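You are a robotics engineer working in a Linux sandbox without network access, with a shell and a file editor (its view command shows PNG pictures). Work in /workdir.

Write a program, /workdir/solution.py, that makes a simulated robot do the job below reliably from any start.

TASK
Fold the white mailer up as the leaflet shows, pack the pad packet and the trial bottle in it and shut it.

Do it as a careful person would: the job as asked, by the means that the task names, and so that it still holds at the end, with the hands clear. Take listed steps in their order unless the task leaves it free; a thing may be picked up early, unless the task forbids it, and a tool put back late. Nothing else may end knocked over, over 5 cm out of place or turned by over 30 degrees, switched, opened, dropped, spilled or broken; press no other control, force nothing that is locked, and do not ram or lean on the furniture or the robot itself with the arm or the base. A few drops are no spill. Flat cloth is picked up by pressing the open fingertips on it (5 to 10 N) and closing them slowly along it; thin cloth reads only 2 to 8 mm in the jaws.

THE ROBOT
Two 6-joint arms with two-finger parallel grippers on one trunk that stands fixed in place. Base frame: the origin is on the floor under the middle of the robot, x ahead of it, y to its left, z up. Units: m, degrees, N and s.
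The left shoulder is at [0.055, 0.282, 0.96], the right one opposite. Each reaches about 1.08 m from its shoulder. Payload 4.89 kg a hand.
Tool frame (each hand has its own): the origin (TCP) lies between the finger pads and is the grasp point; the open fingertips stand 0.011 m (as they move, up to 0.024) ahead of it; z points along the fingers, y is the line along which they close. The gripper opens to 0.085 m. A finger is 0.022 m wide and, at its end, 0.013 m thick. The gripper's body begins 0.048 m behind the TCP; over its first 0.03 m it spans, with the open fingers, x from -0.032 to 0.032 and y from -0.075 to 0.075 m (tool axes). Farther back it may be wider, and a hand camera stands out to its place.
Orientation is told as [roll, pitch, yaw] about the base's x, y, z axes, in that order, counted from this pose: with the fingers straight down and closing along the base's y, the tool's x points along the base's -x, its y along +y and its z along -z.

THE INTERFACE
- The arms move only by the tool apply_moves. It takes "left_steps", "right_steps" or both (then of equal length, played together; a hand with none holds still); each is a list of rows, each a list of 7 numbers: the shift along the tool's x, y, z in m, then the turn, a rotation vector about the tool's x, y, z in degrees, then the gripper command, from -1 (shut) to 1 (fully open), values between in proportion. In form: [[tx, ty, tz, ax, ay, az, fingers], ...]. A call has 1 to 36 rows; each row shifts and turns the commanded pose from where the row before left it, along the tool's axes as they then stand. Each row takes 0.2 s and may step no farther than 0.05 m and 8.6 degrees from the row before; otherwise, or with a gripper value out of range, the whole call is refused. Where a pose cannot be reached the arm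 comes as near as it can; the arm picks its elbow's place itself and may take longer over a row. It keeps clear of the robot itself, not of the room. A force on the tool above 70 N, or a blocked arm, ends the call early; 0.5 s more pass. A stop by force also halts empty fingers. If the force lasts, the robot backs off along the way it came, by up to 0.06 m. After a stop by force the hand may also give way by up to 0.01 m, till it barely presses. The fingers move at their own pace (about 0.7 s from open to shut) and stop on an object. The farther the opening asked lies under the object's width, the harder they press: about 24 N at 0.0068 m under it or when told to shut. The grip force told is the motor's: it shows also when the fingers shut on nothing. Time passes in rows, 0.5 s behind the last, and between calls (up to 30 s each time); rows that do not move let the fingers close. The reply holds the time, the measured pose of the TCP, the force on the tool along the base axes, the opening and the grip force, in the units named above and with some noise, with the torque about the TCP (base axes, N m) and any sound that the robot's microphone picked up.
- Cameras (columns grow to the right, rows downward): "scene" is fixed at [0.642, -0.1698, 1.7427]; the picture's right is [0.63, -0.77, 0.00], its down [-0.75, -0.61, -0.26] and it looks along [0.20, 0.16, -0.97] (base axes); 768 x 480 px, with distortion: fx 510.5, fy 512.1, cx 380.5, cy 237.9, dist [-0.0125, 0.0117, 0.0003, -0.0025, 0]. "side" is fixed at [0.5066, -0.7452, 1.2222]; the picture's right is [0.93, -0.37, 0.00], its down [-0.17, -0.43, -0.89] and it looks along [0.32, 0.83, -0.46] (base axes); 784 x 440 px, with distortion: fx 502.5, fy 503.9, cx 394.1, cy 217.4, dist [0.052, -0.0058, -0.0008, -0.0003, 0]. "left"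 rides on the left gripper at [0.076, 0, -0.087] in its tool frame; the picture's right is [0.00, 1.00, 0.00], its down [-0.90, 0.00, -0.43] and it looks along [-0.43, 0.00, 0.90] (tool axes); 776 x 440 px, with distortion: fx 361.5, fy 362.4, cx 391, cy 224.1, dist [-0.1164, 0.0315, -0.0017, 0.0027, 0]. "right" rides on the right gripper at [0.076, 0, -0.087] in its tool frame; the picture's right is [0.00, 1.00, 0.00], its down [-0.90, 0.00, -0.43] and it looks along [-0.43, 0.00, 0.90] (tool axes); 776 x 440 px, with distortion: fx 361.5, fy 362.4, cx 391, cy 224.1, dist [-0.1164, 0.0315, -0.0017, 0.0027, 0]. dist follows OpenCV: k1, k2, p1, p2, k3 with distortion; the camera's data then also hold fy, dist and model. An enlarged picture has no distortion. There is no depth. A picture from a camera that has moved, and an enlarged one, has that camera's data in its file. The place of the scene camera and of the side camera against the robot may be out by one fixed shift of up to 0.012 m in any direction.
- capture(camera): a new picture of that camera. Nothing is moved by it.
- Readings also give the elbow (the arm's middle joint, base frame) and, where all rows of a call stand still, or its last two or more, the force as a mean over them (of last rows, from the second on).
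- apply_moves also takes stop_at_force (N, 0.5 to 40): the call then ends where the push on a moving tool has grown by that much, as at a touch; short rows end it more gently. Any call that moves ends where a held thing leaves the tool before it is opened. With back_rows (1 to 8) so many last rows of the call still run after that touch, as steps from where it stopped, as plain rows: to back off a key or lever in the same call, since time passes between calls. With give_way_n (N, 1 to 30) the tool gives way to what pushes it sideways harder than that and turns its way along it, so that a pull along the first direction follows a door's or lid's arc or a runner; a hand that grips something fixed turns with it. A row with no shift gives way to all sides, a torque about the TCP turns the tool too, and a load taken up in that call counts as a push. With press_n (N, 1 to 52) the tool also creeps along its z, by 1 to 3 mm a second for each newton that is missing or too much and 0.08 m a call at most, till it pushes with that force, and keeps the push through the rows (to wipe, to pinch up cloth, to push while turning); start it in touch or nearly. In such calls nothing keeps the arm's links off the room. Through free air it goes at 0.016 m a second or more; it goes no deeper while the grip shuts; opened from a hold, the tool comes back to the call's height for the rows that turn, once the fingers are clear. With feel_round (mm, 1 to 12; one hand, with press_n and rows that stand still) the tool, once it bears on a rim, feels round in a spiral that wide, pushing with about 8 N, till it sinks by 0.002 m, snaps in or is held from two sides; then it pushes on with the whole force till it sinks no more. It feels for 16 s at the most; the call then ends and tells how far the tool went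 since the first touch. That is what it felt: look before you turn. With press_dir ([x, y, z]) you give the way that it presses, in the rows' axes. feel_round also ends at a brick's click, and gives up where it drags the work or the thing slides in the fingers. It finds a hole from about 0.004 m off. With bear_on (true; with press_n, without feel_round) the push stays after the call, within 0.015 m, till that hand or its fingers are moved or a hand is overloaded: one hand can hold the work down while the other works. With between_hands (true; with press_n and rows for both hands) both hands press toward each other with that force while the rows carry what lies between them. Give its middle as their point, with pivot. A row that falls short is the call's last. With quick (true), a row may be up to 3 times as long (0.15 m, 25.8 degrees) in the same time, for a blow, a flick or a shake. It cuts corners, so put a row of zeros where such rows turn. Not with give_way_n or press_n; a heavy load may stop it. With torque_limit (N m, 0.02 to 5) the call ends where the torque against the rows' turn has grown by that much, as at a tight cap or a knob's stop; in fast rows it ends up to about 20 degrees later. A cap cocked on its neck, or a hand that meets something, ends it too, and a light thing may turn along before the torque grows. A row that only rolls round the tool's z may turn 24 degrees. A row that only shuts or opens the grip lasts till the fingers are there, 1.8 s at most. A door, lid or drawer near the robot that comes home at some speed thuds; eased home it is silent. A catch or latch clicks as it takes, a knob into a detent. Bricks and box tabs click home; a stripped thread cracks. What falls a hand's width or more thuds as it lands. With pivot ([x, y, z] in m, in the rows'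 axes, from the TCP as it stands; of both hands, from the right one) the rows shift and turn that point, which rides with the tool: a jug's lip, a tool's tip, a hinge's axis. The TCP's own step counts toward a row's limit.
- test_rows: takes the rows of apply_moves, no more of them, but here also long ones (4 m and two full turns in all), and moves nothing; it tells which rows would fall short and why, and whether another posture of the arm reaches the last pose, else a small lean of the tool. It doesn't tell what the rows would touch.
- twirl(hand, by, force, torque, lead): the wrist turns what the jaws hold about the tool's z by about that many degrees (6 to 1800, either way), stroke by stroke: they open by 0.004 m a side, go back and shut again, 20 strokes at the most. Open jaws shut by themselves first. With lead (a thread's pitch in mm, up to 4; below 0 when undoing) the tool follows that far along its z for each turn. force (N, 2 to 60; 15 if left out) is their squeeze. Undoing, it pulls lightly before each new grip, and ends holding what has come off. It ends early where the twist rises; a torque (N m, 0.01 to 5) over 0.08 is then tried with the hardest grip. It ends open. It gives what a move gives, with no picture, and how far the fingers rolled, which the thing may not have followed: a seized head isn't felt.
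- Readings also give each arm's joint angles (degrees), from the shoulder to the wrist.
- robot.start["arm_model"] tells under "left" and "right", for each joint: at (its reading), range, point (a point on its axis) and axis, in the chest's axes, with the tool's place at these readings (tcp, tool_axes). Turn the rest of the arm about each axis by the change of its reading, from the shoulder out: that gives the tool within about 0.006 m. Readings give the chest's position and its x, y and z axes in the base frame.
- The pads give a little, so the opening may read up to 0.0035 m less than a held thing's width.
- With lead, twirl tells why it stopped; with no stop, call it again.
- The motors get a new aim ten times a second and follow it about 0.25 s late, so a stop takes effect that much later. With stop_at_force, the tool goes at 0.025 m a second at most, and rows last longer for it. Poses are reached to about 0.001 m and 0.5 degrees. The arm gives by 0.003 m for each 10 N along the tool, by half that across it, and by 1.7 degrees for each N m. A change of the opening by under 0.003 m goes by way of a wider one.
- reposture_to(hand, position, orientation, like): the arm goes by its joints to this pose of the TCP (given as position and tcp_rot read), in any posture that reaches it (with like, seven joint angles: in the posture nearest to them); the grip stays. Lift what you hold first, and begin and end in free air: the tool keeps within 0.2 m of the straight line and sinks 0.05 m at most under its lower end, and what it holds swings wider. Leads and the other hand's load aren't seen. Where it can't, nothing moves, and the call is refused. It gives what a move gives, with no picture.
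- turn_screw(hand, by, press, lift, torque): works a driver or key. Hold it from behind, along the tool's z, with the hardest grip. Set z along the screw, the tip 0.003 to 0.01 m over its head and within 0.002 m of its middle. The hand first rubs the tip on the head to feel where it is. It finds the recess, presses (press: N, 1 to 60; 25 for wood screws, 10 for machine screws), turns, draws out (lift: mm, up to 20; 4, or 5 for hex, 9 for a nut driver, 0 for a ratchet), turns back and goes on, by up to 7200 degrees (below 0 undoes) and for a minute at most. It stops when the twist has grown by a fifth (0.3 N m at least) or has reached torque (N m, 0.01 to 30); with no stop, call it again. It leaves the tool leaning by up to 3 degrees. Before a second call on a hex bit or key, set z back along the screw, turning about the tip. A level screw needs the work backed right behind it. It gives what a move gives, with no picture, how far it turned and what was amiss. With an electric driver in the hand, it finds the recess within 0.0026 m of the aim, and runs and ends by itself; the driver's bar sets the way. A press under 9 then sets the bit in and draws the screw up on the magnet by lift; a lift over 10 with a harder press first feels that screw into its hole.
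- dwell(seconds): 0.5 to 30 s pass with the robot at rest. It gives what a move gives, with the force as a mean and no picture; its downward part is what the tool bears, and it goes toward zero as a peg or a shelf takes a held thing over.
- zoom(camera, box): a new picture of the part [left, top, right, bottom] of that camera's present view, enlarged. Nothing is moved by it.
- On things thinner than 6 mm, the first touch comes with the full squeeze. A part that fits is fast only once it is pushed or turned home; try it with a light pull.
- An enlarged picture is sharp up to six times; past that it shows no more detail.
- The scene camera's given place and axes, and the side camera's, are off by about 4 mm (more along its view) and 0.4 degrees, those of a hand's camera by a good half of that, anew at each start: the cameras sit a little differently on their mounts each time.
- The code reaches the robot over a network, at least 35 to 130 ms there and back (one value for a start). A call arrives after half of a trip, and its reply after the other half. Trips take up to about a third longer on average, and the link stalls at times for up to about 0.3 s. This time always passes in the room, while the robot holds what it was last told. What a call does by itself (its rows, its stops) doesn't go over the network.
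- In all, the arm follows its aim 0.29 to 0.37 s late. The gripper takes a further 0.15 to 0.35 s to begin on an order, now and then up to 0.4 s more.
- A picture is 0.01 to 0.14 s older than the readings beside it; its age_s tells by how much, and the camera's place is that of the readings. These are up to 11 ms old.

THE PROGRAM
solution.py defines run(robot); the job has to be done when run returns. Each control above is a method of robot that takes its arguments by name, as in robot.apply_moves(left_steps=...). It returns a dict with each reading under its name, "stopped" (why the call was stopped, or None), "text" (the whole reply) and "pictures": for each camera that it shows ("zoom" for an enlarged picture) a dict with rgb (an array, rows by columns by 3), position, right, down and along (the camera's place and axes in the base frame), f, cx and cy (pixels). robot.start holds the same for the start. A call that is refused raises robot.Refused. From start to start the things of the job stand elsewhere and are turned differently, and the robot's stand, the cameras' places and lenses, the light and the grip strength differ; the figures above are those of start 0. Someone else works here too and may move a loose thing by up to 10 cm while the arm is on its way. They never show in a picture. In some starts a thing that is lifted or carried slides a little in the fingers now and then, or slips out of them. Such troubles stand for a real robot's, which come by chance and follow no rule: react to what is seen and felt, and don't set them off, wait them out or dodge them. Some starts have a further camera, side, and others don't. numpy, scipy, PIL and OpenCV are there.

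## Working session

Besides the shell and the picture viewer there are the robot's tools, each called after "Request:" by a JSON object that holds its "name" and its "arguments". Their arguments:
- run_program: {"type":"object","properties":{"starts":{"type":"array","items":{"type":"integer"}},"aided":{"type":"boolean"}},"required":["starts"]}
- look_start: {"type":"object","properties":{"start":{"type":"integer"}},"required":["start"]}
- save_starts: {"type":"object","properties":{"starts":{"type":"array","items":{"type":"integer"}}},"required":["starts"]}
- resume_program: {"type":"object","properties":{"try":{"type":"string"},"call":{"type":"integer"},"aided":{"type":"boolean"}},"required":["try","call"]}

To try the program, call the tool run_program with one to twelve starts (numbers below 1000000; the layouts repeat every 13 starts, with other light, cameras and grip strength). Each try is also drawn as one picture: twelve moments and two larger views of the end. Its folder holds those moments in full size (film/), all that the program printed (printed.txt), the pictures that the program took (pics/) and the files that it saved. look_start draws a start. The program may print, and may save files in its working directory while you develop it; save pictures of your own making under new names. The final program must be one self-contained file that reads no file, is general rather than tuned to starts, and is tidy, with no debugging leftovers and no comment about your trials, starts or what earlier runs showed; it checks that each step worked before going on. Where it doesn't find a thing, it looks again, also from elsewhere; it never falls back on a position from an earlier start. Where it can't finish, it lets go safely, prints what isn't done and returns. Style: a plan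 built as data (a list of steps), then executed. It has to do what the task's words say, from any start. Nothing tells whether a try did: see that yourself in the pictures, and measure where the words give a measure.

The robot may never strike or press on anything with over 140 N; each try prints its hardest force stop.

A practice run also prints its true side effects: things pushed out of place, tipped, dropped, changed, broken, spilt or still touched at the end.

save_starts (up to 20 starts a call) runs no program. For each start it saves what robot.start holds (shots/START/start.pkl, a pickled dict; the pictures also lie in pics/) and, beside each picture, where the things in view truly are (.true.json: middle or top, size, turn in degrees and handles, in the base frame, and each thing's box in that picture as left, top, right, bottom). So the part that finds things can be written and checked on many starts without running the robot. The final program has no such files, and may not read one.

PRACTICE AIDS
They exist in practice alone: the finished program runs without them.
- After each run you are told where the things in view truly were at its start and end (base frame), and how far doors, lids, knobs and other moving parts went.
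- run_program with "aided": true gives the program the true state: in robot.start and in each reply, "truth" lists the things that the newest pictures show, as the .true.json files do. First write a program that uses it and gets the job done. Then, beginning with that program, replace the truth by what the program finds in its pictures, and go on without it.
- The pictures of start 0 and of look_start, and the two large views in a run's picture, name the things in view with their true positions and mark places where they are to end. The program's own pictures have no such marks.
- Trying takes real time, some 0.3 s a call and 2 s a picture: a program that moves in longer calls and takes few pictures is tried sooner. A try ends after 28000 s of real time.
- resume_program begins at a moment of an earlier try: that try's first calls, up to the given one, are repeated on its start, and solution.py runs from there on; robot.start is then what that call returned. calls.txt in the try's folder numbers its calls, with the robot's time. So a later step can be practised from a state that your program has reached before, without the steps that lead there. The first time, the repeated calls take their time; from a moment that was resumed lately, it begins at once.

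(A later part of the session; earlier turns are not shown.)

```bash
cd /workdir; r=$(ls -d runs/*_start23 | tail -1 | cut -c6-8); for s in 13 14 15 16 17 18 19 23; do echo "--- $s"; sed -n '/^== 5/,/^== 6/p' runs/${r}_start$s/log.txt | grep -v "^==" | awk '/fit #/{if($2!=p&&l)print l; p=$2; l=$0; next}{if(l)print l; l=""; print}END{if(l)print l}' | cut -c1-140; done
```

```text
--- 13
   SLIP (1, 5)
   fit #100 q=0.30 [663.9  -0.4 739.8 -88.6] {'front wall': 53} err [-0.6  0.9  0.4] tilt 0 | Fw=19
   fit #104 q=0.93 [662.6  -0.9 739.8 -88.5] {'front wall': 6} err [-0.2 -0.3  0.5] tilt 0 | Fw=19
   caught 0 6 2.0 [0.3 0.  2.8]
   bear ('right', 7, 24) 0 [0.5 4.5 7.9]
   bear ('right', 5, 24) 0 [ 0.2 -1.3  5.1]
   bear ('right', 1, 3) 1.8 [-0.1  0.8  2.7]
   fit #137 q=0.78 [655.7   0.5 739.8 -89.9] {'back wall': 68} err [-0.5 -0.3  0.1] tilt 0 | Bw=68 Fw=90
--- 14
   SLIP (2, 4)
   fit #101 q=0.53 [665.5   0.6 740.  -90.1] {'front wall': 15} err [ 0.3  1.5 -0.1] tilt 13 | Fw=19
   fit #105 q=0.86 [663.   0. 740. -90.] {'front wall': 7} err [ 1. -1.  0.] tilt 13 | Fw=7
   caught 14 7 2.4 [ 0.  -0.9 -0.6]
   bear ('right', 7, 24) -7.5 [ 2.2 -2.6 11. ]
   force 128 [-0.9 -0.9 -0.2] [-1.9  2.2 17.2]
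   bear ('right', 5, 24) 0 [-1.8  0.8 16.6]
   bear ('right', 1, 3) 5.9 [-0.6 -0.4  2.4]
   fit #138 q=0.77 [656.8  -1.1 740.  -90. ] {'back wall': 68} err [ 1.1 -0.2  0. ] tilt 0 | Bw=68 Fw=90
--- 15
   SLIP (3, 5)
   bear ('right', 7, 24) -12.0 [ 0.7  0.9 10. ]
   heard 101 thud
   fit #104 q=0.36 [1060.1 -194.3  739.8  -89.9] {'front wall': 37} err [179.3 644.8  -3.9] tilt 113 | Fw=19
FAILED RuntimeError('UNREACH left row 11 [ 940.   204.1 1014.7] [  5.2  80.9   2.   52.   89.8 -63. ] e=0.285') [('raise_walls', 'self.catch
Fw=19
--- 16
   bear ('right', 7, 24) 0 [ 1.3 -2.4 14.5]
   force 97 [ 0.3  0.  -0.7] [ 2.5 -2.3 14.1]
   SLIP (4, 3)
   force 101 [-0.5  0.7  0.2] [ 8.8 -6.7 34. ]
   bear ('right', 5, 24) -28.0 [-1.4 -0.6  6.6]
   bear ('right', 1, 3) 2.0 [ 0.  -0.1  2.1]
   fit #129 q=0.73 [658.5  -1.7 740.2 -89.9] {'back wall': 50} err [-0.3 -0.5  0.1] tilt 0 | Bw=50 Fw=90
   fit #138 q=0.71 [655.8  -2.3 740.2 -89.9] {'back wall': 50} err [ 0.3 -0.2  0.1] tilt 1 | Bw=50 Fw=89
   fit #147 q=0.69 [655.5  -1.6 740.2 -89.7] {'back wall': 50} err [-0.4 -0.5  0.3] tilt 1 | Bw=50 Fw=90
   bear ('right', 7, 24) -4.0 [2.4 1.7 9.1]
   bear ('right', 5, 24) 0 [-0.8  0.6  7.9]
   bear ('right', 1, 3) 2.5 [-1.3  0.6  2.3]
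   fit #174 q=0.69 [657.1  -5.6 740.2 -89.9] {'back wall': 67} err [-0.4  0.1  0.1] tilt 1 | Bw=67 Fw=89
--- 17
   bear ('right', 7, 24) 0 [ 1.7  1.4 13.3]
   SLIP (5, 3)
   heard 116 thud, thud
   fit #119 q=0.38 [1024.3  210.2  740.1  -92.7] {'front wall': 40} err [-264.5  542.3   -3.7] tilt 160 | Fw=18
FAILED RuntimeError('UNREACH left row 10 [ 927.5  245.4 1016.3] [  2.6  74.4   2.   62.2  89.9 -65.2] e=0.140') [('raise_walls', 'self.catch
Fw=18
--- 18
   bear ('right', 7, 24) 0 [ 1.  -3.4 14. ]
   force 113 [ 0.3 -0.4  0.2] [ 0.6 -2.9 14.2]
   SLIP (7, 2)
   force 121 [0.7 0.1 0.5] [-8.6 -6.  32.6]
   fit #126 q=0.64 [599.8 -74.1 739.9 -86.2] {'front wall': 38} err [  0.6 -37.3  -0.2] tilt 72 | Fw=-20
   fit #130 q=0.83 [600.3 -73.7 739.9 -86.3] {'front wall': -19} err [  0.3 -36.8  -0.3] tilt 72 | Fw=-20
   caught 72 -19 2.0 [-0.6  0.2  0.3]
   bear ('right', 7, 24) -47.0 [ 2.1 -5.1  7.7]
   force 171 [ 0.2 -0.4  0.2] [ 3.9 -0.3 31.1]
   force 172 [0.7 0.  0. ] [-4.  -2.9 50.8]
   force 174 [-0.6  0.7 -0.6] [-1.9 -3.3 42.8]
   force 176 [-0.2 -0.2 -0.4] [ 0.1 -2.5 35.6]
   force 178 [ 0.5 -0.7 -1. ] [ 1.2 -2.  28.3]
   force 180 [-0.7  0.9  0. ] [ 2.  -2.2 20.6]
   bear ('right', 5, 24) 16.0 [ 2.5 -1.3 20.6]
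   bear ('right', 1, 3) 11.3 [-0.4  0.3  2.8]
   fit #196 q=0.03 [705.4  21.3 739.9 -91.2] {'back wall': 72} err [-26.5 105.8  -1.2] tilt 173 | Bw=144 Fw=-97 lid=68 RBe=-9
   fit #199 q=0.07 [705.9  23.2 739.9 -91.8] {'back wall': 62} err [-29.6 106.   -1.8] tilt 172 | Bw=144 Fw=-98 lid=68 RBe=-9
FAILED Trouble('the mailer is not seen in the shape it should have') [('raise_walls', 'self.look("left", hinges=["back wall"])'), ('look', '
Bw=144 Fw=-98 lid=68 RBe=-9
--- 19
   bear ('right', 7, 24) -3.8 [ 1.4  3.9 10.9]
   SLIP (8, 3)
   force 111 [0.2 0.1 0.3] [-5.2  0.  15.2]
   force 115 [ 0.7 -0.1 -0.4] [-0.1  1.2 15.3]
   bear ('right', 5, 24) 0 [-1.1  1.5 17.1]
   bear ('right', 1, 3) 11.0 [-2.1  1.   2. ]
   fit #135 q=0.06 [657.5  42.4 739.9 -91.3] {'back wall': 69} err [-42.8 106.6  -1.3] tilt 175 | Bw=144 Fw=-95 lid=68 RBe=-9
   fit #138 q=0.13 [657.6  31.9 739.9 -90.4] {'back wall': 71} err [-30.6 107.4  -0.4] tilt 175 | Bw=144 Fw=-95 lid=68 RBe=-9
FAILED Trouble('the mailer is not seen in the shape it should have') [('raise_walls', 'self.look("left", hinges=["back wall"])'), ('look', '
Bw=144 Fw=-95 lid=68 RBe=-9
--- 23
```

```bash
cd /workdir; sed -n '/^== 1/,$p' runs/080_start23/log.txt | cut -c1-330 | grep -v saw; tail -8 runs/080_start23/calls.txt; ls runs/080_start23/pics | tail -8 | tr '\n' ' '
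```

```text
== 1 calibrate the cameras  call 6 t=6.9 real=13 drift [-1.6  2.4 -0.2] [ 0.2  0.3 -1.2] w 85.4 85.2
   fit #10 q=0.85 [852.3 -93.6 738.9  80.3] {} err [0.1 1.8 0.3] tilt 0 | 
   press [0.0, -0.8, -0.3] [-1.9, 0.3, 4.2]
   fit #23 q=0.85 [854.1 -94.5 740.   80.2] {} err [-0.5 -0.2  0.2] tilt 0 | 
   fit #23 q=0.82 [853.8 -94.5 740.   80.2] {} err [-0.5  0.1  0.2] tilt 0 | 
== 2 put the pad packet out of the way  call 24 t=28.9 real=56 drift [-2.1  0.6 -0.4] [ 0.4  0.8 -0.4] w 85.4 85.3
   stop 32 stopped in row 7 (left hand): the force on the tool changed by as much as was asked; the commanded pose now li
== 3 put the trial bottle out of the way  call 53 t=73.2 real=119 drift [ 1.6 -1.4 -1.1] [-0.1 -0.  -0.1] w 85.0 85.3
== 4 lay the blank ready and grasp its front wall  call 58 t=75.9 real=125 drift [ 0.8 -0.9 -1.2] [-0.1 -0.  -0.1] w 85.0 85.3
   fit #62 q=0.82 [854.  -94.8 740.   80.2] {} err [-0.8 -0.1  0.2] tilt 0 | 
   stop 65 stopped in row 6 (right hand): the force on the tool passed its limit at 70 N (the readings are from after the
FAILED Trouble('a move was stopped: stopped in row 6 (right hand): the force on the tool passed its limit at 70 N (the readings are from after the stop); the commanded pose is now the measured one') [('pinch_front_wall', 'self.align()'), ('align', 'arms.together(poses, step=30)'), ('together', 'raise Trouble(f"a move was stopped

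61 79.5 s capture
62 79.6 s capture
63 82.3 s apply_moves
64 83.7 s apply_moves
65 85.3 s apply_moves
66 85.5 s capture
67 85.6 s capture
68 85.7 s capture
072_right.json 072_right.png 077_scene.json 077_scene.png 078_left.json 078_left.png 079_right.json 079_right.png 
```

View /workdir/runs/080_start23/film/11_86s.png

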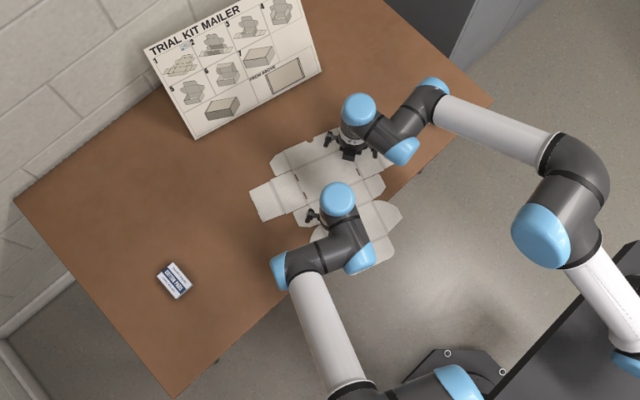

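```bash
cd /workdir && ls && wc -l src/*.py && cat mk.sh && ls runs | tail -20
```

```text
__pycache__
dev.py
ex.py
exp.py
fits
harness.py
lg.sh
lsim.py
mk.sh
mont.py
pics
runs
shots
solution.py
solution_v62.py
solution_v67.py
solution_v70.py
src
src_v56
src_v59
src_v61
src_v67
src_v70
start0
states
states2
steps.py
sum.py
t1.py
t2.py
t3.py
tmp
vis.py
work.py
  207 src/a_base.py
  239 src/b_vision.py
  135 src/c_arms.py
   52 src/d_align.py
  128 src/e_poses.py
  808 src/f_job.py
   50 src/g_plan.py
 1619 total
#!/bin/sh
# mk.sh final | dev [stop] [trace dict] [extra python line]
cd /workdir; cat src/*.py > work.py; cp work.py solution.py
if [ "$1" = dev ]; then echo "STOP=${2:-99}" >> solution.py; echo "TRACE={$3}" >> solution.py; echo "$4" >> solution.py; cat harness.py >> solution.py; fi
python3 -m pyflakes work.py 2>/dev/null; python3 -c "import solution"
075_start3003
076_start3003
077_start3003
078_start3003
079_start0
079_start1
079_start10
079_start2
079_start3
079_start4
079_start5
079_start6
080_start13
080_start14
080_start15
080_start16
080_start17
080_start18
080_start19
080_start23
```

```bash
cd /workdir && cat src/d_align.py && cat runs/080_start23/log.txt | head -60 && tail -15 runs/080_start23/calls.txt
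```

```text
# ---------------------------------------------------------------- laying the blank ready

WORK_DEPTH = 64


def pressing_spots():
    """Points (u, v, 0) well inside the blank."""
    card = np.zeros((600, 600), np.uint8)
    for panel in PANELS.values():
        cv2.fillPoly(card, [np.round(np.array(panel.outline)[:, ::-1] + 300).astype(np.int32)], 1)
    room = cv2.distanceTransform(cv2.morphologyEx(card, cv2.MORPH_CLOSE, np.ones((3, 3))), cv2.DIST_L2, 5)
    return np.array([(u, v, 0) for u in range(-175, 176, 25) for v in range(-80, 246, 25)
                     if room[u + 300, v + 300] > 28])


def plan_drag(blank, bench, obstacles, farthest):
    """Plan one drag of the blank toward the bench's frame, by a fingertip of each hand pressed on it.

    Gives the two fingertips' paths as complex numbers in the bench's frame, or None.
    """
    def flat(points):
        local = bench.local(points)
        return local[..., 0] + 1j * local[..., 1]

    def reachable(hand, points):
        reach = reach_of(hand, bench.point(np.stack([points.real, points.imag, 0 * points.real], -1)))
        return ((reach < farthest) & (points.imag > 25 - WORK_DEPTH)).all(0)

    middle = flat(blank.point(BALANCE_POINT))
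    spots = flat(blank.point(pressing_spots())) - middle
    rim = flat(blank.point(np.concatenate([points[::4] for points, _ in RIMS.values()]))) - middle
    whole_turn, whole_shift = wrap(bench.yaw - blank.yaw), BALANCE_POINT[1] * 1j - middle
    turns = {np.clip(whole_turn, -limit, limit) for limit in (90, 75, 60, 45, 30, 15, 0)}
    choices = [(angle, whole_shift * share) for angle in turns for share in (1, 0.6, 0.3, 0)]
    for angle, shift in sorted(choices, key=lambda choice: -2 * abs(choice[0]) - abs(choice[1]))[:-1]:
        shares = np.linspace(0, 1, 2 + int(abs(angle) / 6 + abs(shift) / 25))[:, None]
        spin, place = np.exp(1j * np.radians(angle) * shares), middle + shift * shares
        swept, paths = place + spin * rim, place + spin * spots
        gaps = [abs(swept - flat(obstacle)).min(1) for obstacle in obstacles] + [490 - WORK_DEPTH - swept.imag.max(1)]
        if any(gap.min() < min(70, gap[0] - 1) for gap in gaps):
            continue
        left, right = paths[:, reachable("left", paths), None], paths[:, None, reachable("right", paths)]
        slant = abs(np.angle(right - left, deg=True)).max(0)
        apart = abs(right - left)[0]
        cost = abs((left + right)[0] / 2 - middle) + abs(apart - 230) / 2 + slant
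        cost[(slant > 48) | (apart < 200)] = np.inf
        if np.isfinite(cost).any():
            i, j = np.unravel_index(cost.argmin(), cost.shape)
            return left[:, i, 0], right[:, 0, j]
    return None


== 0 find the blank and the table's edge  call 1 t=1.1 real=1 drift [ 0.  -0.1  0. ] [0. 0. 0.] w 85.4 85.2
   fit #5 q=0.03 [  0.1  -1.7 740.2  -0.6] {} err [-854.8   83.8  -80.6] tilt 0 | 
   fit #5 q=0.74 [854.  -95.8 738.4  80.3] {} err [-1.8 -0.3  0.3] tilt 0 | 
   fit #5 q=0.74 [853.8 -95.9 738.3  80.3] {} err [-1.9 -0.1  0.3] tilt 0 | 
   fit #5 q=0.74 [853.8 -95.9 738.3  80.3] {} err [-1.9 -0.1  0.3] tilt 0 | 
== 1 calibrate the cameras  call 6 t=6.9 real=13 drift [-1.6  2.4 -0.2] [ 0.2  0.3 -1.2] w 85.4 85.2
   fit #10 q=0.85 [852.3 -93.6 738.9  80.3] {} err [0.1 1.8 0.3] tilt 0 | 
   press [0.0, -0.8, -0.3] [-1.9, 0.3, 4.2]
   fit #23 q=0.85 [854.1 -94.5 740.   80.2] {} err [-0.5 -0.2  0.2] tilt 0 | 
   fit #23 q=0.82 [853.8 -94.5 740.   80.2] {} err [-0.5  0.1  0.2] tilt 0 | 
== 2 put the pad packet out of the way  call 24 t=28.9 real=56 drift [-2.1  0.6 -0.4] [ 0.4  0.8 -0.4] w 85.4 85.3
   saw scene pad packet [965.7 396.1] [-0.9 -0.8] -0.6
   saw scene trial bottle [ 799.8 -430.9] [0.2 0.9] 1.0
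   saw left pad packet [967.  398.6] [ 1.7 -1.9] -0.6
   stop 32 stopped in row 7 (left hand): the force on the tool changed by as much as was asked; the commanded pose now li
   saw scene pad packet [900.3 395.8] [-1.3 -0.2] 0.0
   saw scene trial bottle [ 799.8 -429.9] [ 0.2 -0.1] 1.0
   saw left pad packet [899.3 396.7] [-0.2  0.8] 0.3
   saw scene pad packet [915.8 398.9] [-0.8  1.1] 0.0
   saw scene trial bottle [ 799.8 -429.9] [ 0.2 -0.1] 1.0
== 3 put the trial bottle out of the way  call 53 t=73.2 real=119 drift [ 1.6 -1.4 -1.1] [-0.1 -0.  -0.1] w 85.0 85.3
   saw scene pad packet [915.8 398.9] [-0.8  1.1] 0.0
   saw scene trial bottle [ 799.8 -430.9] [0.2 0.9] 1.0
== 4 lay the blank ready and grasp its front wall  call 58 t=75.9 real=125 drift [ 0.8 -0.9 -1.2] [-0.1 -0.  -0.1] w 85.0 85.3
   fit #62 q=0.82 [854.  -94.8 740.   80.2] {} err [-0.8 -0.1  0.2] tilt 0 | 
   stop 65 stopped in row 6 (right hand): the force on the tool passed its limit at 70 N (the readings are from after the
FAILED Trouble('a move was stopped: stopped in row 6 (right hand): the force on the tool passed its limit at 70 N (the readings are from after the stop); the commanded pose is now the measured one') [('pinch_front_wall', 'self.align()'), ('align', 'arms.together(poses, step=30)'), ('together', 'raise Trouble(f"a move was stopped: {stop}")')]

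54 74.4 s apply_moves
55 74.5 s capture
56 74.6 s capture
57 74.7 s capture
58 75.9 s dwell
59 79.3 s apply_moves
60 79.4 s capture
61 79.5 s capture
62 79.6 s capture
63 82.3 s apply_moves
64 83.7 s apply_moves
65 85.3 s apply_moves
66 85.5 s capture
67 85.6 s capture
68 85.7 s capture
```

```bash
cd /workdir && cat src/a_base.py src/c_arms.py
```

```text
"""Fold a mailer from its flat blank, pack two things in it and shut it.

Lengths are in mm and angles in degrees. Moves at the mailer are given in its own
frame: u to its right, v from the front wall toward the lid, z up from the table.
"""
import re
from collections import namedtuple
from itertools import chain

import cv2
import numpy as np
from scipy.spatial.transform import Rotation

SIDE = {"left": -1, "right": 1}
OTHER = {"left": "right", "right": "left"}
UP = np.array([0.0, 0.0, 1.0])


class Trouble(Exception):
    """A step did not come out as it should."""


class Slipped(Trouble):
    """The front wall has got away from the hand that held it."""


# ---------------------------------------------------------------- geometry

def vec(*values):
    return np.array(values, float)


def cos(angle):
    return np.cos(np.radians(angle))


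def sin(angle):
    return np.sin(np.radians(angle))


def unit(vector):
    return np.asarray(vector, float) / np.linalg.norm(vector)


def turn(axis, angle):
    return Rotation.from_rotvec(unit(axis) * np.radians(angle)).as_matrix()


def wrap(angle):
    return (angle + 180) % 360 - 180


def span(first, last, step):
    """Evenly spaced values from first to last, at most step apart."""
    return np.linspace(first, last, int(np.ceil(abs(last - first) / step)) + 1)


def fingertip_lead(width):
    """How far the fingertips stand ahead of the TCP; the fingers swing on links."""
    return np.sqrt(57.5 ** 2 - (width / 2 - 5.7) ** 2) - 33


class Pose(namedtuple("Pose", "point axes width")):
    """A hand's TCP, its tool axes (columns) and its opening."""

    def moved(self, shift):
        return self._replace(point=self.point + shift)

    def raised(self, height):
        return self.moved(UP * height)

    def backed(self, distance):
        return self.moved(-self.axes[:, 2] * distance)

    def opened(self, width):
        return self._replace(width=width)

    def swung(self, pivot, rotation):
        return Pose(pivot + rotation @ (self.point - pivot), rotation @ self.axes, self.width)


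class Frame:
    """A frame placed in the base frame; it lies level until it is swung."""

    def __init__(self, x, y, z, yaw):
        self.origin, self.yaw, self.axes = vec(x, y, z), yaw, turn(UP, yaw)

    def swung(self, pivot, rotation):
        frame = Frame(*(pivot + rotation @ (self.origin - pivot)), self.yaw)
        frame.axes = rotation @ self.axes
        return frame

    def point(self, local):
        return self.origin + np.asarray(local, float) @ self.axes.T

    def local(self, point):
        return (point - self.origin) @ self.axes

    def way(self, *local):
        return self.axes @ vec(*local)

    def carried(self, pose, place):
        """Where a pose comes to lie when this frame is taken to another place."""
        return Pose(place.point(self.local(pose.point)), place.axes @ self.axes.T @ pose.axes, pose.width)

    def pose(self, tip, along=(0, 0, -1), camera=(0, -1, 0), width=0, offset=(0, 0, 0)):
        """The pose with the fingertips' middle (plus offset, in tool axes) at tip."""
        z = unit(along)
        y = unit(np.cross(z, camera))
        axes = self.axes @ np.column_stack([np.cross(y, z), y, z])
        return Pose(self.point(tip) - axes @ (UP * fingertip_lead(width) + offset), axes, width)


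# ---------------------------------------------------------------- the mailer

CARD = 1.5
HALF_WIDTH, HALF_DEPTH, WALL_HEIGHT, LID_DEPTH = 85.5, 53.5, 63.9, 104.8
FRONT_HALF, LID_HALF = 83.4, 77.5
BALANCE_POINT = vec(0, 56, 0)
GOODS = {"pad packet": (80, 55), "trial bottle": (95, 46)}
GOODS_HEIGHT = 20
GRIP_HEIGHT, GRIP_OFFSET = 10.5, 14

Panel = namedtuple("Panel", "parent hinge axis outline")


def oblong(u0, u1, v0, v1):
    return [(u0, v0), (u1, v0), (u1, v1), (u0, v1)]


def arc(u, v, radius, first, last):
    return [(u + radius * cos(a), v + radius * sin(a)) for a in span(first, last, 22.5)]


def blank_panels():
    """The panels of the flat blank, each after the one it hangs on."""
    ear = [(83.4, 55), (129, 55), (133, 59), (133, 100), (108, 113.7), (83.4, 115.5)]
    wing = [(77.5, 120), (88, 121.5), (98, 126), (108, 133), (121, 147), (133.3, 163),
            (133.3, 197.5), (77.5, 217)]
    inner = [(154.8, 51.5), (216.5, 48.2), (216.5, 38), (217.9, 37.9), (217.9, 19.1), (216.5, 19)]
    front = [(83.4, -117.2), (83.4, -53.5), (-83.4, -53.5), (-83.4, -117.2)] + arc(0, -117.2, 10.5, 180, 0)
    flap = [(-73.3, 222.2), (73.3, 222.2)] + arc(51.3, 258.5, 22, 0, 90) + arc(-51.3, 258.5, 22, 90, 180)
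    panels = {
        "base": Panel(None, None, None, oblong(-85.5, 85.5, -53.5, 53.5)),
        "front wall": Panel("base", (0, -53.5, 0), (-1, 0, 0), front),
        "back wall": Panel("base", (0, 53.5, 0), (1, 0, 0), oblong(-83.4, 83.4, 53.5, 117.4)),
        "lid": Panel("back wall", (0, 117.4, 0), (1, 0, 0), oblong(-77.5, 77.5, 117.4, 222.2)),
        "flap": Panel("lid", (0, 222.2, 0), (1, 0, 0), flap),
    }
    for side, s in SIDE.items():
        for name, parent, outline in (
                ("front ear", "front wall", [(u, -v) for u, v in ear]),
                ("back ear", "back wall", ear),
                ("wing", "lid", wing),
                ("outer wall", "base", oblong(85.5, 149.9, -54.3, 54.3)),
                ("wall top", f"{side} outer wall", oblong(149.9, 154.8, -52, 52)),
                ("inner wall", f"{side} wall top", inner + [(u, -v) for u, v in inner[::-1]])):
            panels[f"{side} {name}"] = Panel(
                parent, (s * outline[0][0], 0, 0), (0, -s, 0), [(s * u, v) for u, v in outline])
    return panels


def rim_of(outline, spacing=4):
    """Points along an outline, and the outward normal at each."""
    corners = np.array([(u, v, 0.0) for u, v in outline])
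    if cv2.contourArea(corners[:, :2].astype(np.float32), True) < 0:
        corners = corners[::-1]
    points, normals = [], []
    for a, b in zip(corners, np.roll(corners, -1, 0)):
        count = int(np.ceil(np.linalg.norm(b - a) / spacing))
        points += [a + (b - a) * (i + 0.5) / count for i in range(count)]
        normals += [unit(np.cross(b - a, UP))] * count
    return np.array(points), np.array(normals)


PANELS = blank_panels()
RIMS = {name: rim_of(panel.outline) for name, panel in PANELS.items()}


def frame_of(state):
    return Frame(state["x"], state["y"], state["z"], state["yaw"])


def shift_between(a, b):
    """How far a side wall's crease lies apart in two states, at most."""
    creases = [(-HALF_WIDTH, 0, 0), (HALF_WIDTH, 0, 0)]
    return np.linalg.norm(frame_of(a).point(creases) - frame_of(b).point(creases), axis=1).max()


def place_panels(state):
    """Each panel's (rotation, shift) for a state: the mailer's place and its hinge angles.
    With a roll, the back wall lies on the table and the base stands up from it by that angle."""
    frame = frame_of(state)
    if "roll" in state:
        frame = frame.swung(frame.point((0, HALF_DEPTH, CARD / 2)), turn(frame.way(-1, 0, 0), state["roll"]))
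        state = {**state, "back wall": state["roll"]}
    placed = {"base": (frame.axes, frame.point(UP * CARD / 2))}
    for name, panel in PANELS.items():
        if panel.parent:
            axes, shift = placed[panel.parent]
            if state.get(name):
                fold = turn(panel.axis, state[name])
                axes, shift = axes @ fold, shift + axes @ (panel.hinge - fold @ panel.hinge)
            placed[name] = axes, shift
    return placed


# ---------------------------------------------------------------- the arms

FINGERS_DOWN = np.diag([-1.0, 1.0, -1.0])
FULL_OPENING = 85
ROWS_PER_CALL = 36
UPRIGHT_REACH = 885
STIFFNESS = 2.7  # N per mm that an arm gives


def untwisted(along):
    """The tool axes that result from leaning the fingers from straight down to this direction."""
    lean = np.arccos(np.clip(-along[2], -1, 1))
    return Rotation.from_rotvec(np.cross(-UP, along) / np.sinc(lean / np.pi)).as_matrix() @ FINGERS_DOWN


def twist_of(hand, axes):
    """The tool's twist about its fingers, counted within the range of the last joint."""
    x, y, _ = untwisted(axes[:, 2]).T @ axes[:, 0]
    middle = -35 * SIDE[hand]
    return middle + wrap(np.degrees(np.arctan2(y, x)) - middle)


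def rotation_between(a, b):
    return np.degrees(Rotation.from_matrix(a.T @ b).as_rotvec())


def between(hand, a, b, step, bend):
    """Poses from a to b, at most step and bend apart."""
    count = max(1, int(np.ceil(np.linalg.norm(b.point - a.point) / step)))
    twists = twist_of(hand, a.axes), twist_of(hand, b.axes)
    while True:
        shares = np.linspace(0, 1, count + 1)
        axes = [untwisted(unit((1 - k) * a.axes[:, 2] + k * b.axes[:, 2]))
                @ turn(UP, np.interp(k, (0, 1), twists)) for k in shares]
        widest = max(np.linalg.norm(rotation_between(*pair)) for pair in zip(axes, axes[1:]))
        if widest <= bend:
            return [Pose(a.point + k * (b.point - a.point), r, b.width) for k, r in zip(shares, axes)][1:]
        count = int(np.ceil(count * widest / bend))


def from_shoulder(hand, points):
    """The level way to points from the axis of that arm's first joint."""
    return (points - vec(60, -420 * SIDE[hand], 0)) * (1, 1, 0)


def reach_of(hand, points):
    return np.linalg.norm(from_shoulder(hand, points), axis=-1)


def way_down(hand, point):
    """The fingers' direction at a point on the table: straight down, or leaning out where that is too far."""
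    lean = np.clip((reach_of(hand, point) - UPRIGHT_REACH) / 4.5, 0, 30)
    return sin(lean) * unit(from_shoulder(hand, point)) - cos(lean) * UP


class Arms:
    """Moves the hands through poses and keeps the latest readings."""

    def __init__(self, robot):
        self.robot, self.reading, self.heard = robot, robot.start, ""
        self.aim = {hand: self.measured(hand) for hand in SIDE}
        self.aim_weight = dict.fromkeys(SIDE, 50)

    def measured(self, hand):
        turned = Rotation.from_euler("xyz", self.reading[f"{hand}_tcp_rot"], degrees=True)
        return Pose(vec(*self.reading[f"{hand}_position"]) * 1000, turned.as_matrix() @ FINGERS_DOWN,
                    self.width(hand))

    def width(self, hand):
        return self.reading[f"{hand}_width"] * 1000

    def force(self, hand):
        return vec(*self.reading[f"{hand}_ft_force"])

    def wait(self, seconds):
        self.reading = self.robot.dwell(seconds=seconds)

    def capture(self, *cameras):
        return [Picture(camera, self.robot.capture(camera=camera)["pictures"][camera]) for camera in cameras]

    def move(self, hand, *poses, **options):
        return self.together({hand: poses}, **options)

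    def together(self, routes, step=45, bend=8, **options):
        """Move each hand through its poses, all at once. Tell whether a touch ended the move."""
        paths = {}
        for hand, poses in routes.items():
            paths[hand] = [self.aim[hand]]
            for pose in poses:
                paths[hand] += between(hand, paths[hand][-1], pose, step, bend)
        length = max(map(len, paths.values()), default=0)
        paths = {hand: path[1:] + path[-1:] * (length - len(path)) for hand, path in paths.items()}
        for first in range(0, length - 1, ROWS_PER_CALL):
            stop = self.send({hand: path[first:first + ROWS_PER_CALL] for hand, path in paths.items()}, options)
            if stop and "held thing" in stop:
                row = first + int(re.search(r"row (\d+)", stop).group(1)) - 1
                return self.together({hand: path[row:] for hand, path in paths.items()}, step, bend, **options)
            if stop and "stop_at_force" not in options:
                raise Trouble(f"a move was stopped: {stop}")
            if stop:
                return True
        return False

    def send(self, paths, options):
        """One call of apply_moves; gives the reason if it was stopped."""
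        rows = {f"{hand}_steps": [
            [*map(float, (b.point - a.point) @ a.axes / 1000), *map(float, rotation_between(a.axes, b.axes)),
             float(np.clip(2 * b.width / FULL_OPENING - 1, -1, 1))]
            for a, b in zip([self.aim[hand]] + path, path)] for hand, path in paths.items()}
        self.reading = reply = self.robot.apply_moves(**rows, **options)
        self.heard += reply.get("heard") or ""
        short = any("out of reach" in key for key in reply)
        for hand, path in paths.items():
            self.track(hand, path[-1], short or reply["stopped"] or "press_n" in options)
        if short:
            raise Trouble("a pose is out of reach")
        return reply["stopped"]

    def track(self, hand, aim, interrupted):
        """Keep up with the commanded pose. After an interruption it is averaged anew from readings."""
        if interrupted:
            self.aim_weight[hand] = 0
        if interrupted or np.linalg.norm(self.force(hand)) < 2.5:
            self.aim_weight[hand] += 1
            measured, gain = self.measured(hand), 1 / self.aim_weight[hand]
            nudge = Rotation.from_rotvec(np.radians(rotation_between(aim.axes, measured.axes)) * gain)
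            aim = Pose(aim.point + (measured.point - aim.point) * gain, aim.axes @ nudge.as_matrix(), aim.width)
        self.aim[hand] = aim

    def grip(self, hand, width):
        """Set the opening and let the fingers get there."""
        self.move(hand, *[self.aim[hand].opened(width)] * 3)
        return self.width(hand)
```

```bash
cd /workdir && sed -n 1,420p src/f_job.py
```

```text
# ---------------------------------------------------------------- the job

PLACE_SPREAD = {"x": 12, "y": 12, "yaw": 4}
MOUNT_SPREAD = {(camera, i): (shift if i < 3 else tilt) for i in range(6)
                for camera, shift, tilt in (("scene", 8, 0.4), ("left", 3, 0.25), ("right", 3, 0.25))}
ROUGH_SPREAD = {**PLACE_SPREAD, **MOUNT_SPREAD, "z": 10}
WIDE_REACHES = 16, 12, 8, 5, 2.5, 1.5
TIPPED = 16
TIPPING_DEPTH, FARTHEST = 12, 765


def require(condition, complaint):
    if not condition:
        raise Trouble(complaint)


class Job:
    """The steps of the job. The state holds what is known of the mailer and the cameras."""

    def __init__(self, robot):
        self.arms = Arms(robot)
        self.state = {"x": 0, "y": 0, "z": TABLE_GUESS, "yaw": 0}
        self.bench = None
        self.holder = None
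        self.goods = {}

    @property
    def box(self):
        return frame_of(self.state)

    @property
    def edge(self):
        return self.bench.point((0, -WORK_DEPTH, 0))

    @property
    def standing_depth(self):
        """How far from the edge the box is to stand: well on the table, and where the arms reach round it."""
        return np.clip(FARTHEST - self.edge[0], 76, 95)

    # Looking

    def overview(self, x=480):
        """Draw both hands back out of the scene camera's view, and take pictures."""
        room = Frame(x, 0, self.state["z"], -90)
        self.arms.together({hand: [self.aloft(hand), room.pose((s * 420, 0, 320), width=FULL_OPENING)]
                            for hand, s in SIDE.items()})
        return self.arms.capture("scene", *SIDE)

    def aloft(self, hand, pose=None):
        """A pose (else the hand's own) lifted above all that stands on the table, and kept in reach."""
        pose = pose or self.arms.aim[hand]
        out = from_shoulder(hand, pose.point)
        pose = pose.moved(-unit(out) * max(0, np.linalg.norm(out) - 835))
        return pose.raised(max(0, self.state["z"] + 255 - pose.point[2]))

    def locate(self, pictures, spread, yaws):
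        """Update the mailer's place from pictures, also trying other places in case it has moved.
        Once it has walls, some are in shade or hidden by a hand, and less of its outline shows."""
        guesses = [{**self.state, name: self.state[name] + change}
                   for name in spread if name in PANELS for change in (10, -10)]
        if self.holder:
            sure, enough = 0.55, 0.25
            places = ({**self.state, "y": self.state["y"] + slide} for slide in (-15, 15, -35, 35))
        else:
            sure, enough = (0.6, 0.28) if self.state.get("front wall") else (0.75, 0.5)
            places = (search_mailer(picture, self.state, yaws) for picture in pictures)
        state, fit = fit_mailer(pictures, self.state, spread)
        guesses = chain(guesses, places)
        while fit < sure and (guess := next(guesses, None)):
            other, other_fit = fit_mailer(pictures, guess, spread, WIDE_REACHES)
            if other_fit > fit + 0.05:
                state, fit = other, other_fit
        if fit >= enough:
            self.state = state
        return fit >= enough

    def look(self, *hands, hinges=(), v=0, spread=PLACE_SPREAD):
        """Find the mailer anew with the scene camera and these hands' cameras; gives the pictures."""
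        spread = {**spread, **{name: 8 for name in hinges}}
        if self.holder:
            self.follow_pinch()
            spread.update({"x": 0.2, "yaw": 1})
        for v in (v, -70 - v):
            self.arms.together({hand: [watch_pose(self.box if self.state.get("front wall") else self.bench, hand, v)]
                                for hand in hands})
            pictures = self.arms.capture("scene", *hands)
            if self.locate(pictures, spread, self.state["yaw"] + span(-60, 60, 3)):
                return pictures
        raise Trouble("the mailer is not seen in the shape it should have")

    def lies_still(self, hand, hinges=()):
        """Look whether the mailer is still in its place; if not, take note of the new one."""
        before = self.state
        self.look(hand, hinges=hinges)
        if shift_between(before, self.state) < 7:
            self.state = before
        return self.state is before

    def follow_pinch(self):
        """Bring the mailer's place in line with the hand that holds its front wall."""
        pinch = self.arms.measured(self.holder)
        shift = self.box.way(0, self.box.local(pinch.point + pinch.axes[:, 2] * fingertip_lead(0))[1] + HALF_DEPTH, 0)
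        self.state["x"] += shift[0]
        self.state["y"] += shift[1]

    def survey(self):
        """Find the blank and the table's edge."""
        for x in (480, 600):
            pictures = self.overview(x)
            if self.locate(pictures, ROUGH_SPREAD, span(-180, 177, 3)):
                if self.find_bench(pictures):
                    return
        raise Trouble("the blank or the table's edge is not seen")

    def find_bench(self, pictures):
        """Set the frame in which the blank is to lie, with its front wall out over the table's edge."""
        edge = find_edge(pictures, self.state)
        if edge:
            self.bench = Frame(edge[0] + WORK_DEPTH, 0, self.state["z"], edge[1] - 90)
        return bool(edge)

    def calibrate(self):
        """Feel the table's height, then fit the cameras' mounting errors to several views of the blank.
        That counts only if the blank has lain still meanwhile."""
        arms = self.arms
        views = [lambda hand: self.bench.pose((SIDE[hand] * 160, 20, 130), width=FULL_OPENING),
                 lambda hand: self.bench.pose((SIDE[hand] * 330, -80, 320), width=FULL_OPENING),
                 lambda hand: watch_pose(self.bench, hand, 60)]
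        for _ in range(3):
            self.look(*SIDE, spread=ROUGH_SPREAD)
            self.feel_table()
            before, pictures = self.state, []
            for view in views:
                arms.together({hand: [view(hand)] for hand in SIDE})
                pictures += arms.capture(*SIDE) + (arms.capture("scene") if view is views[1] else [])
            self.state = {key: value for key, value in before.items() if key not in MOUNT_SPREAD}
            if self.locate(pictures, {**PLACE_SPREAD, **MOUNT_SPREAD}, [self.state["yaw"]]):
                latest = fit_mailer(pictures[-2:], self.state, PLACE_SPREAD)[0]
                if shift_between(before, self.state) < 8 and shift_between(latest, self.state) < 3:
                    require(self.find_bench(pictures[-2:]) or self.find_bench(pictures), "the table's edge is lost")
                    return
            self.state = before
        raise Trouble("the views of the blank do not agree")

    def feel_table(self):
        """Set the table's height by a light touch on the blank."""
        arms = self.arms
        hand = "left" if self.bench.local(self.box.point(BALANCE_POINT))[0] < 0 else "right"
        spots = [spot for spot in self.box.point(pressing_spots()) if self.bench.local(spot)[1] > 50 - WORK_DEPTH]
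        spot = min(spots, key=lambda spot: reach_of(hand, spot))
        touch = self.bench.pose(self.bench.local(spot), camera=outward(hand))
        arms.move(hand, touch.raised(60), touch.raised(12))
        for _ in range(4):
            arms.move(hand, *[arms.aim[hand]] * 12, press_n=5)
            if arms.force(hand)[2] > 2:
                self.state["z"] += (arms.measured(hand).point - touch.point)[2] - CARD
                arms.move(hand, touch.raised(130))
                return
        raise Trouble("the table is not felt under the blank")

    # The things to be packed

    def find(self, name):
        """Look for a thing on the table, from other places too if need be; gives the pictures that show it."""
        for x in (480, 600):
            pictures = self.overview(x)
            for picture in pictures:
                seen = find_goods(picture, self.state)
                if name in seen:
                    self.goods[name] = seen[name]
                    return pictures
        return None

    def hand_for(self, name):
        return "left" if self.goods[name].origin[1] > self.box.origin[1] else "right"

    def is_far(self, name):
        return reach_of(self.hand_for(name), self.goods[name].origin) > UPRIGHT_REACH

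    def pick(self, name):
        """Grasp a thing across its middle and lift it; gives the hand and the pose it grasped in.
        The fingers open only a little wider than the thing: then their tips stand below its top
        before they close, and feel it if it has moved."""
        arms, opening = self.arms, GOODS[name][1] + 15
        for _ in range(6):
            hand, thing = self.hand_for(name), self.goods[name]
            grasp = self.grasp_pose(name)
            arms.move(hand, self.aloft(hand), self.aloft(hand, grasp).opened(FULL_OPENING),
                      grasp.raised(60).opened(FULL_OPENING))
            seen = find_goods(arms.capture(hand)[0], self.state)
            if name not in seen:
                require(self.find(name), f"the {name} is not seen")
                continue
            self.goods[name] = seen[name]
            if np.linalg.norm(seen[name].origin - thing.origin) > 20:
                continue
            grasp = self.grasp_pose(name)
            arms.move(hand, grasp.raised(20).opened(opening), step=15)
            blocked = arms.move(hand, grasp.opened(opening), step=3, stop_at_force=5)
            if not blocked and arms.force(hand)[2] < 4:
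                arms.grip(hand, 0)
                arms.move(hand, grasp.raised(25).opened(0))
                if self.holds(hand, name):
                    return hand, grasp
                self.lower(hand, grasp)
                arms.grip(hand, opening)
        raise Trouble(f"the {name} is not grasped")

    def grasp_pose(self, name):
        """Across a thing, toward the end that will lie at the front: that keeps the hand off the lid."""
        thing = self.goods[name]
        camera = min((1, 0, 0), (-1, 0, 0), key=lambda end: thing.way(*end)[0])
        tip = UP * GRIP_HEIGHT + vec(*camera) * GRIP_OFFSET
        return thing.pose(tip, way_down(self.hand_for(name), thing.origin) @ thing.axes, camera, GOODS[name][1])

    def holds(self, hand, name):
        return abs(self.arms.width(hand) - GOODS[name][1]) < 5

    def lower(self, hand, pose):
        """Lower a held thing to the pose or until it touches; gives how far above the pose it ends."""
        self.arms.move(hand, pose.raised(-1).opened(0), step=5, stop_at_force=5)
        return self.arms.measured(hand).point[2] - pose.point[2]

    def release(self, hand, name):
        self.arms.grip(hand, GOODS[name][1] + 6)
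        self.arms.move(hand, self.arms.aim[hand].raised(110), step=25)

    def in_the_way(self, name):
        place = self.goods[name].origin
        return (abs(self.bench.local(place)[0]) < 340 or self.is_far(name)
                or np.linalg.norm(place - self.box.point(BALANCE_POINT)) < 320)

    def put_aside(self, name):
        """Move a thing to a free spot at the side if it is in the way of the blank or hard to reach."""
        for _ in range(5):
            pictures = self.find(name)
            require(pictures, f"the {name} is not seen")
            if not self.in_the_way(name):
                return
            spot = self.free_spot(name, pictures)
            hand, grasp = self.pick(name)
            thing = self.goods[name]
            spot = Frame(*spot, thing.yaw + wrap(2 * (self.bench.yaw + 90 - thing.yaw)) / 2)
            pose = thing.carried(grasp, spot).opened(0)
            self.arms.move(hand, grasp.raised(35).opened(0), pose.raised(35), step=30)
            self.lower(hand, pose)
            self.release(hand, name)
        raise Trouble(f"the {name} is still in the way")

    def free_spot(self, name, pictures):
        """The nearest spot of bare table on the thing's side that is out of the way and easy to reach."""
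        hand, place = self.hand_for(name), self.goods[name].origin
        bare = np.max([picture.from_above(picture.brown, self.state["z"], self.state) for picture in pictures], 0)
        cv2.circle(bare, tuple(int(i) for i in (place[:2] - MAP_CORNER)[::-1] / MAP_CELL), 70 // MAP_CELL, 1, -1)
        room = cv2.distanceTransform((cv2.medianBlur(bare, 5) > 0.5).astype(np.uint8), cv2.DIST_L2, 5) * MAP_CELL
        spots = [self.bench.point((SIDE[hand] * u, v, 0)) for u in range(380, 660, 20) for v in range(20, 260, 20)]
        spots = [spot for spot in spots if room[tuple(((spot[:2] - MAP_CORNER) / MAP_CELL).astype(int))] > 75
                 and reach_of(hand, spot) < 860 and np.linalg.norm(spot - self.box.point(BALANCE_POINT)) > 345]
        require(spots, f"there is no free spot for the {name}")
        return min(spots, key=lambda spot: np.linalg.norm(spot - place))

    def filled_halves(self):
        """The halves of the open box in which something lies, each named by the hand on its side."""
        _, *pictures = self.look(*SIDE, hinges=["back wall"])
        return [OTHER[picture.camera] for picture in pictures
                if detail_inside(picture, self.state, OTHER[picture.camera]) > 0.05]

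    def pack(self, name):
        """Carry a thing into the open box until it is seen there, or has gone from the table into it."""
        before = filled = self.filled_halves()
        laid = False
        for attempt in range(6):
            seen = self.find(name)
            if laid and not seen:
                return
            if not seen or np.linalg.norm(self.goods[name].origin - self.box.origin) < 210:
                if not self.clear_from_box(name):
                    require(attempt and filled, f"the {name} is not seen")
                    return
            elif self.is_far(name):
                self.put_aside(name)
            laid = self.carry_in(name, filled)
            filled = self.filled_halves()
            if len(filled) > len(before):
                return
        raise Trouble(f"the {name} does not go into the box")

    def clear_from_box(self, name):
        """Draw the box away from a thing that may lie close by it, put the thing aside and bring the box
        back. Tell whether the thing was there."""
        hand = OTHER[self.hand_for(name)]
        self.shift_box(hand, SIDE[hand] * 110)
        seen = self.find(name)
        if seen:
            self.put_aside(name)
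        self.shift_box(hand, 0)
        return bool(seen)

    def carry_in(self, name, filled):
        """Lay a thing from front to back in a free half of the box, and tell whether that went well.
        If it has slid in the fingers or catches, put it back on the table."""
        arms, width = self.arms, GOODS[name][1]
        hand, grasp = self.pick(name)
        s, slide = SIDE[OTHER[hand] if filled == [hand] else hand], 0

        def over_box(height, ahead=0, aside=0):
            tip = (s * (61 - width / 2), 1.5 - GRIP_OFFSET + slide, CARD + GRIP_HEIGHT + width / 2 * sin(9))
            pose = self.box.pose(tip, (s * sin(9), 0, -cos(9)), width=width).opened(0)
            return pose.moved(self.box.way(SIDE[hand] * aside, -ahead, height))

        arms.move(hand, grasp.raised(30).opened(0), over_box(30, 20, 220), step=30)
        self.lies_still(OTHER[hand], ["back wall"])
        slide = self.slide_in_hand(hand, name)
        if slide is not None:
            way_in = [over_box(76, 20, 190), over_box(76, 20), over_box(76)]
            arms.move(hand, *way_in, step=30)
            if self.holds(hand, name) and self.lower(hand, over_box(0)) < GOODS_HEIGHT + 5:
                self.release(hand, name)
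                return True
            arms.move(hand, *way_in[::-1], step=30)
        if self.holds(hand, name):
            arms.move(hand, grasp.raised(45).opened(0), step=30)
            self.lower(hand, grasp)
        self.release(hand, name)
        return False

    def slide_in_hand(self, hand, name):
        """How far a held thing sits off its place toward the hand's camera; None if far off, tilted or lost."""
        near, far = held_ends(*self.arms.capture(hand), self.state, self.arms.measured(hand))
        slide = near + GRIP_OFFSET - GOODS[name][0] / 2
        if self.holds(hand, name) and abs(slide) < 8 and abs(near + far - GOODS[name][0]) < 9:
            return slide if abs(slide) > 2.5 else 0
        return None

    def shift_box(self, hand, u):
        """Slide the open box by a side wall until it stands square, that far along the table's edge."""
        self.steady_box(hand)
        place = Frame(*self.bench.point((u, self.standing_depth - WORK_DEPTH, 0)), self.bench.yaw)
        self.arms.move(hand, self.box.carried(self.arms.aim[hand], place), step=10, bend=3)
        self.state.update({"x": place.origin[0], "y": place.origin[1], "yaw": place.yaw})
        self.let_go(hand)

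    def centre_box(self):
        """Bring the box back if it no longer stands square and within reach of both hands."""
        for _ in range(3):
            self.look(*SIDE, hinges=["back wall"])
            u, v, _ = self.bench.local(self.box.origin)
            if (abs(u) < 35 and abs(v + WORK_DEPTH - self.standing_depth) < 15
                    and abs(wrap(self.box.yaw - self.bench.yaw)) < 7):
                return
            self.shift_box("left" if u < 0 else "right", 0)
        raise Trouble("the box does not come to stand square")

    # The blank

    def align(self):
        """Drag the blank until it lies square, with its front wall out over the table's edge."""
        arms, bench = self.arms, self.bench
        obstacles = [thing.origin for thing in self.goods.values()]

        def finger(hand, tip, line):
            tip = tip.real, tip.imag, -4
            camera = vec(line.real, line.imag, 0) * SIDE[hand]
            return bench.pose(tip, way_down(hand, bench.point(tip)) @ bench.axes, camera)

        for _ in range(12):
            self.look(*SIDE)
            u, v, _ = bench.local(self.box.origin)
            if abs(u) < 25 and abs(v) < 6 and abs(wrap(self.box.yaw - bench.yaw)) < 2.5:
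                return
            paths = (plan_drag(self.box, bench, obstacles, UPRIGHT_REACH)
                     or plan_drag(self.box, bench, obstacles, UPRIGHT_REACH + 70))
            require(paths, "the blank lies where it can't be dragged")
            poses = {hand: [finger(hand, tip, line) for tip, line in zip(path, paths[1] - paths[0])]
                     for hand, path in zip(SIDE, paths)}
            arms.together({hand: [poses[hand][0].raised(60), poses[hand][0].raised(10)] for hand in SIDE})
            arms.together({hand: poses[hand][:1] for hand in SIDE}, step=4)
            arms.together(poses, step=30)
            arms.together({hand: [poses[hand][-1].raised(60)] for hand in SIDE})
        raise Trouble("the blank does not come to lie square")

    def pinch_front_wall(self):
        """The right hand takes the flat front wall where it sticks out over the edge."""
        arms = self.arms
        for _ in range(3):
            self.align()
            pinch = front_wall_pose(self.box, "right", elevation=20).opened(56)
            ready = pinch.moved(self.box.way(0, -60, 0))
            arms.move("right", ready.raised(100), ready)
            arms.move("right", pinch, step=20)
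            self.state["front wall"] = 20
            if 0.8 < arms.grip("right", 0) < 4 and self.lies_still("left"):
                return
            self.state["front wall"] = 0
            arms.grip("right", 56)
            arms.move("right", ready, ready.raised(100))
        raise Trouble("the front wall is not grasped")

    def raise_walls(self):
        """Crease the back wall until it stands by itself, and end with the front wall upright in the right hand.
        If that has slid far in the fingers, pass it to the left hand and back for a new grip."""
        for _ in range(4):
            try:
                self.roll_over()
                self.rest_box("right")
            except Slipped:
                self.catch_front_wall()
                continue
            self.holder = "right"
            self.state.update({"front wall": 90, "back wall": 68})
            self.look("left", hinges=["back wall"])
            if not -6 < self.arms.aim["right"].point[2] - front_wall_pose(self.box, "right").point[2] < 16:
                self.hand_over("right")
                self.hand_over("left")
            if self.state["back wall"] > 58:
                return
        raise Trouble("the back wall does not stand")

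    def roll_over(self):
        """Roll the base over onto the pinned lid and back, with the back crease borne down on the table."""
```

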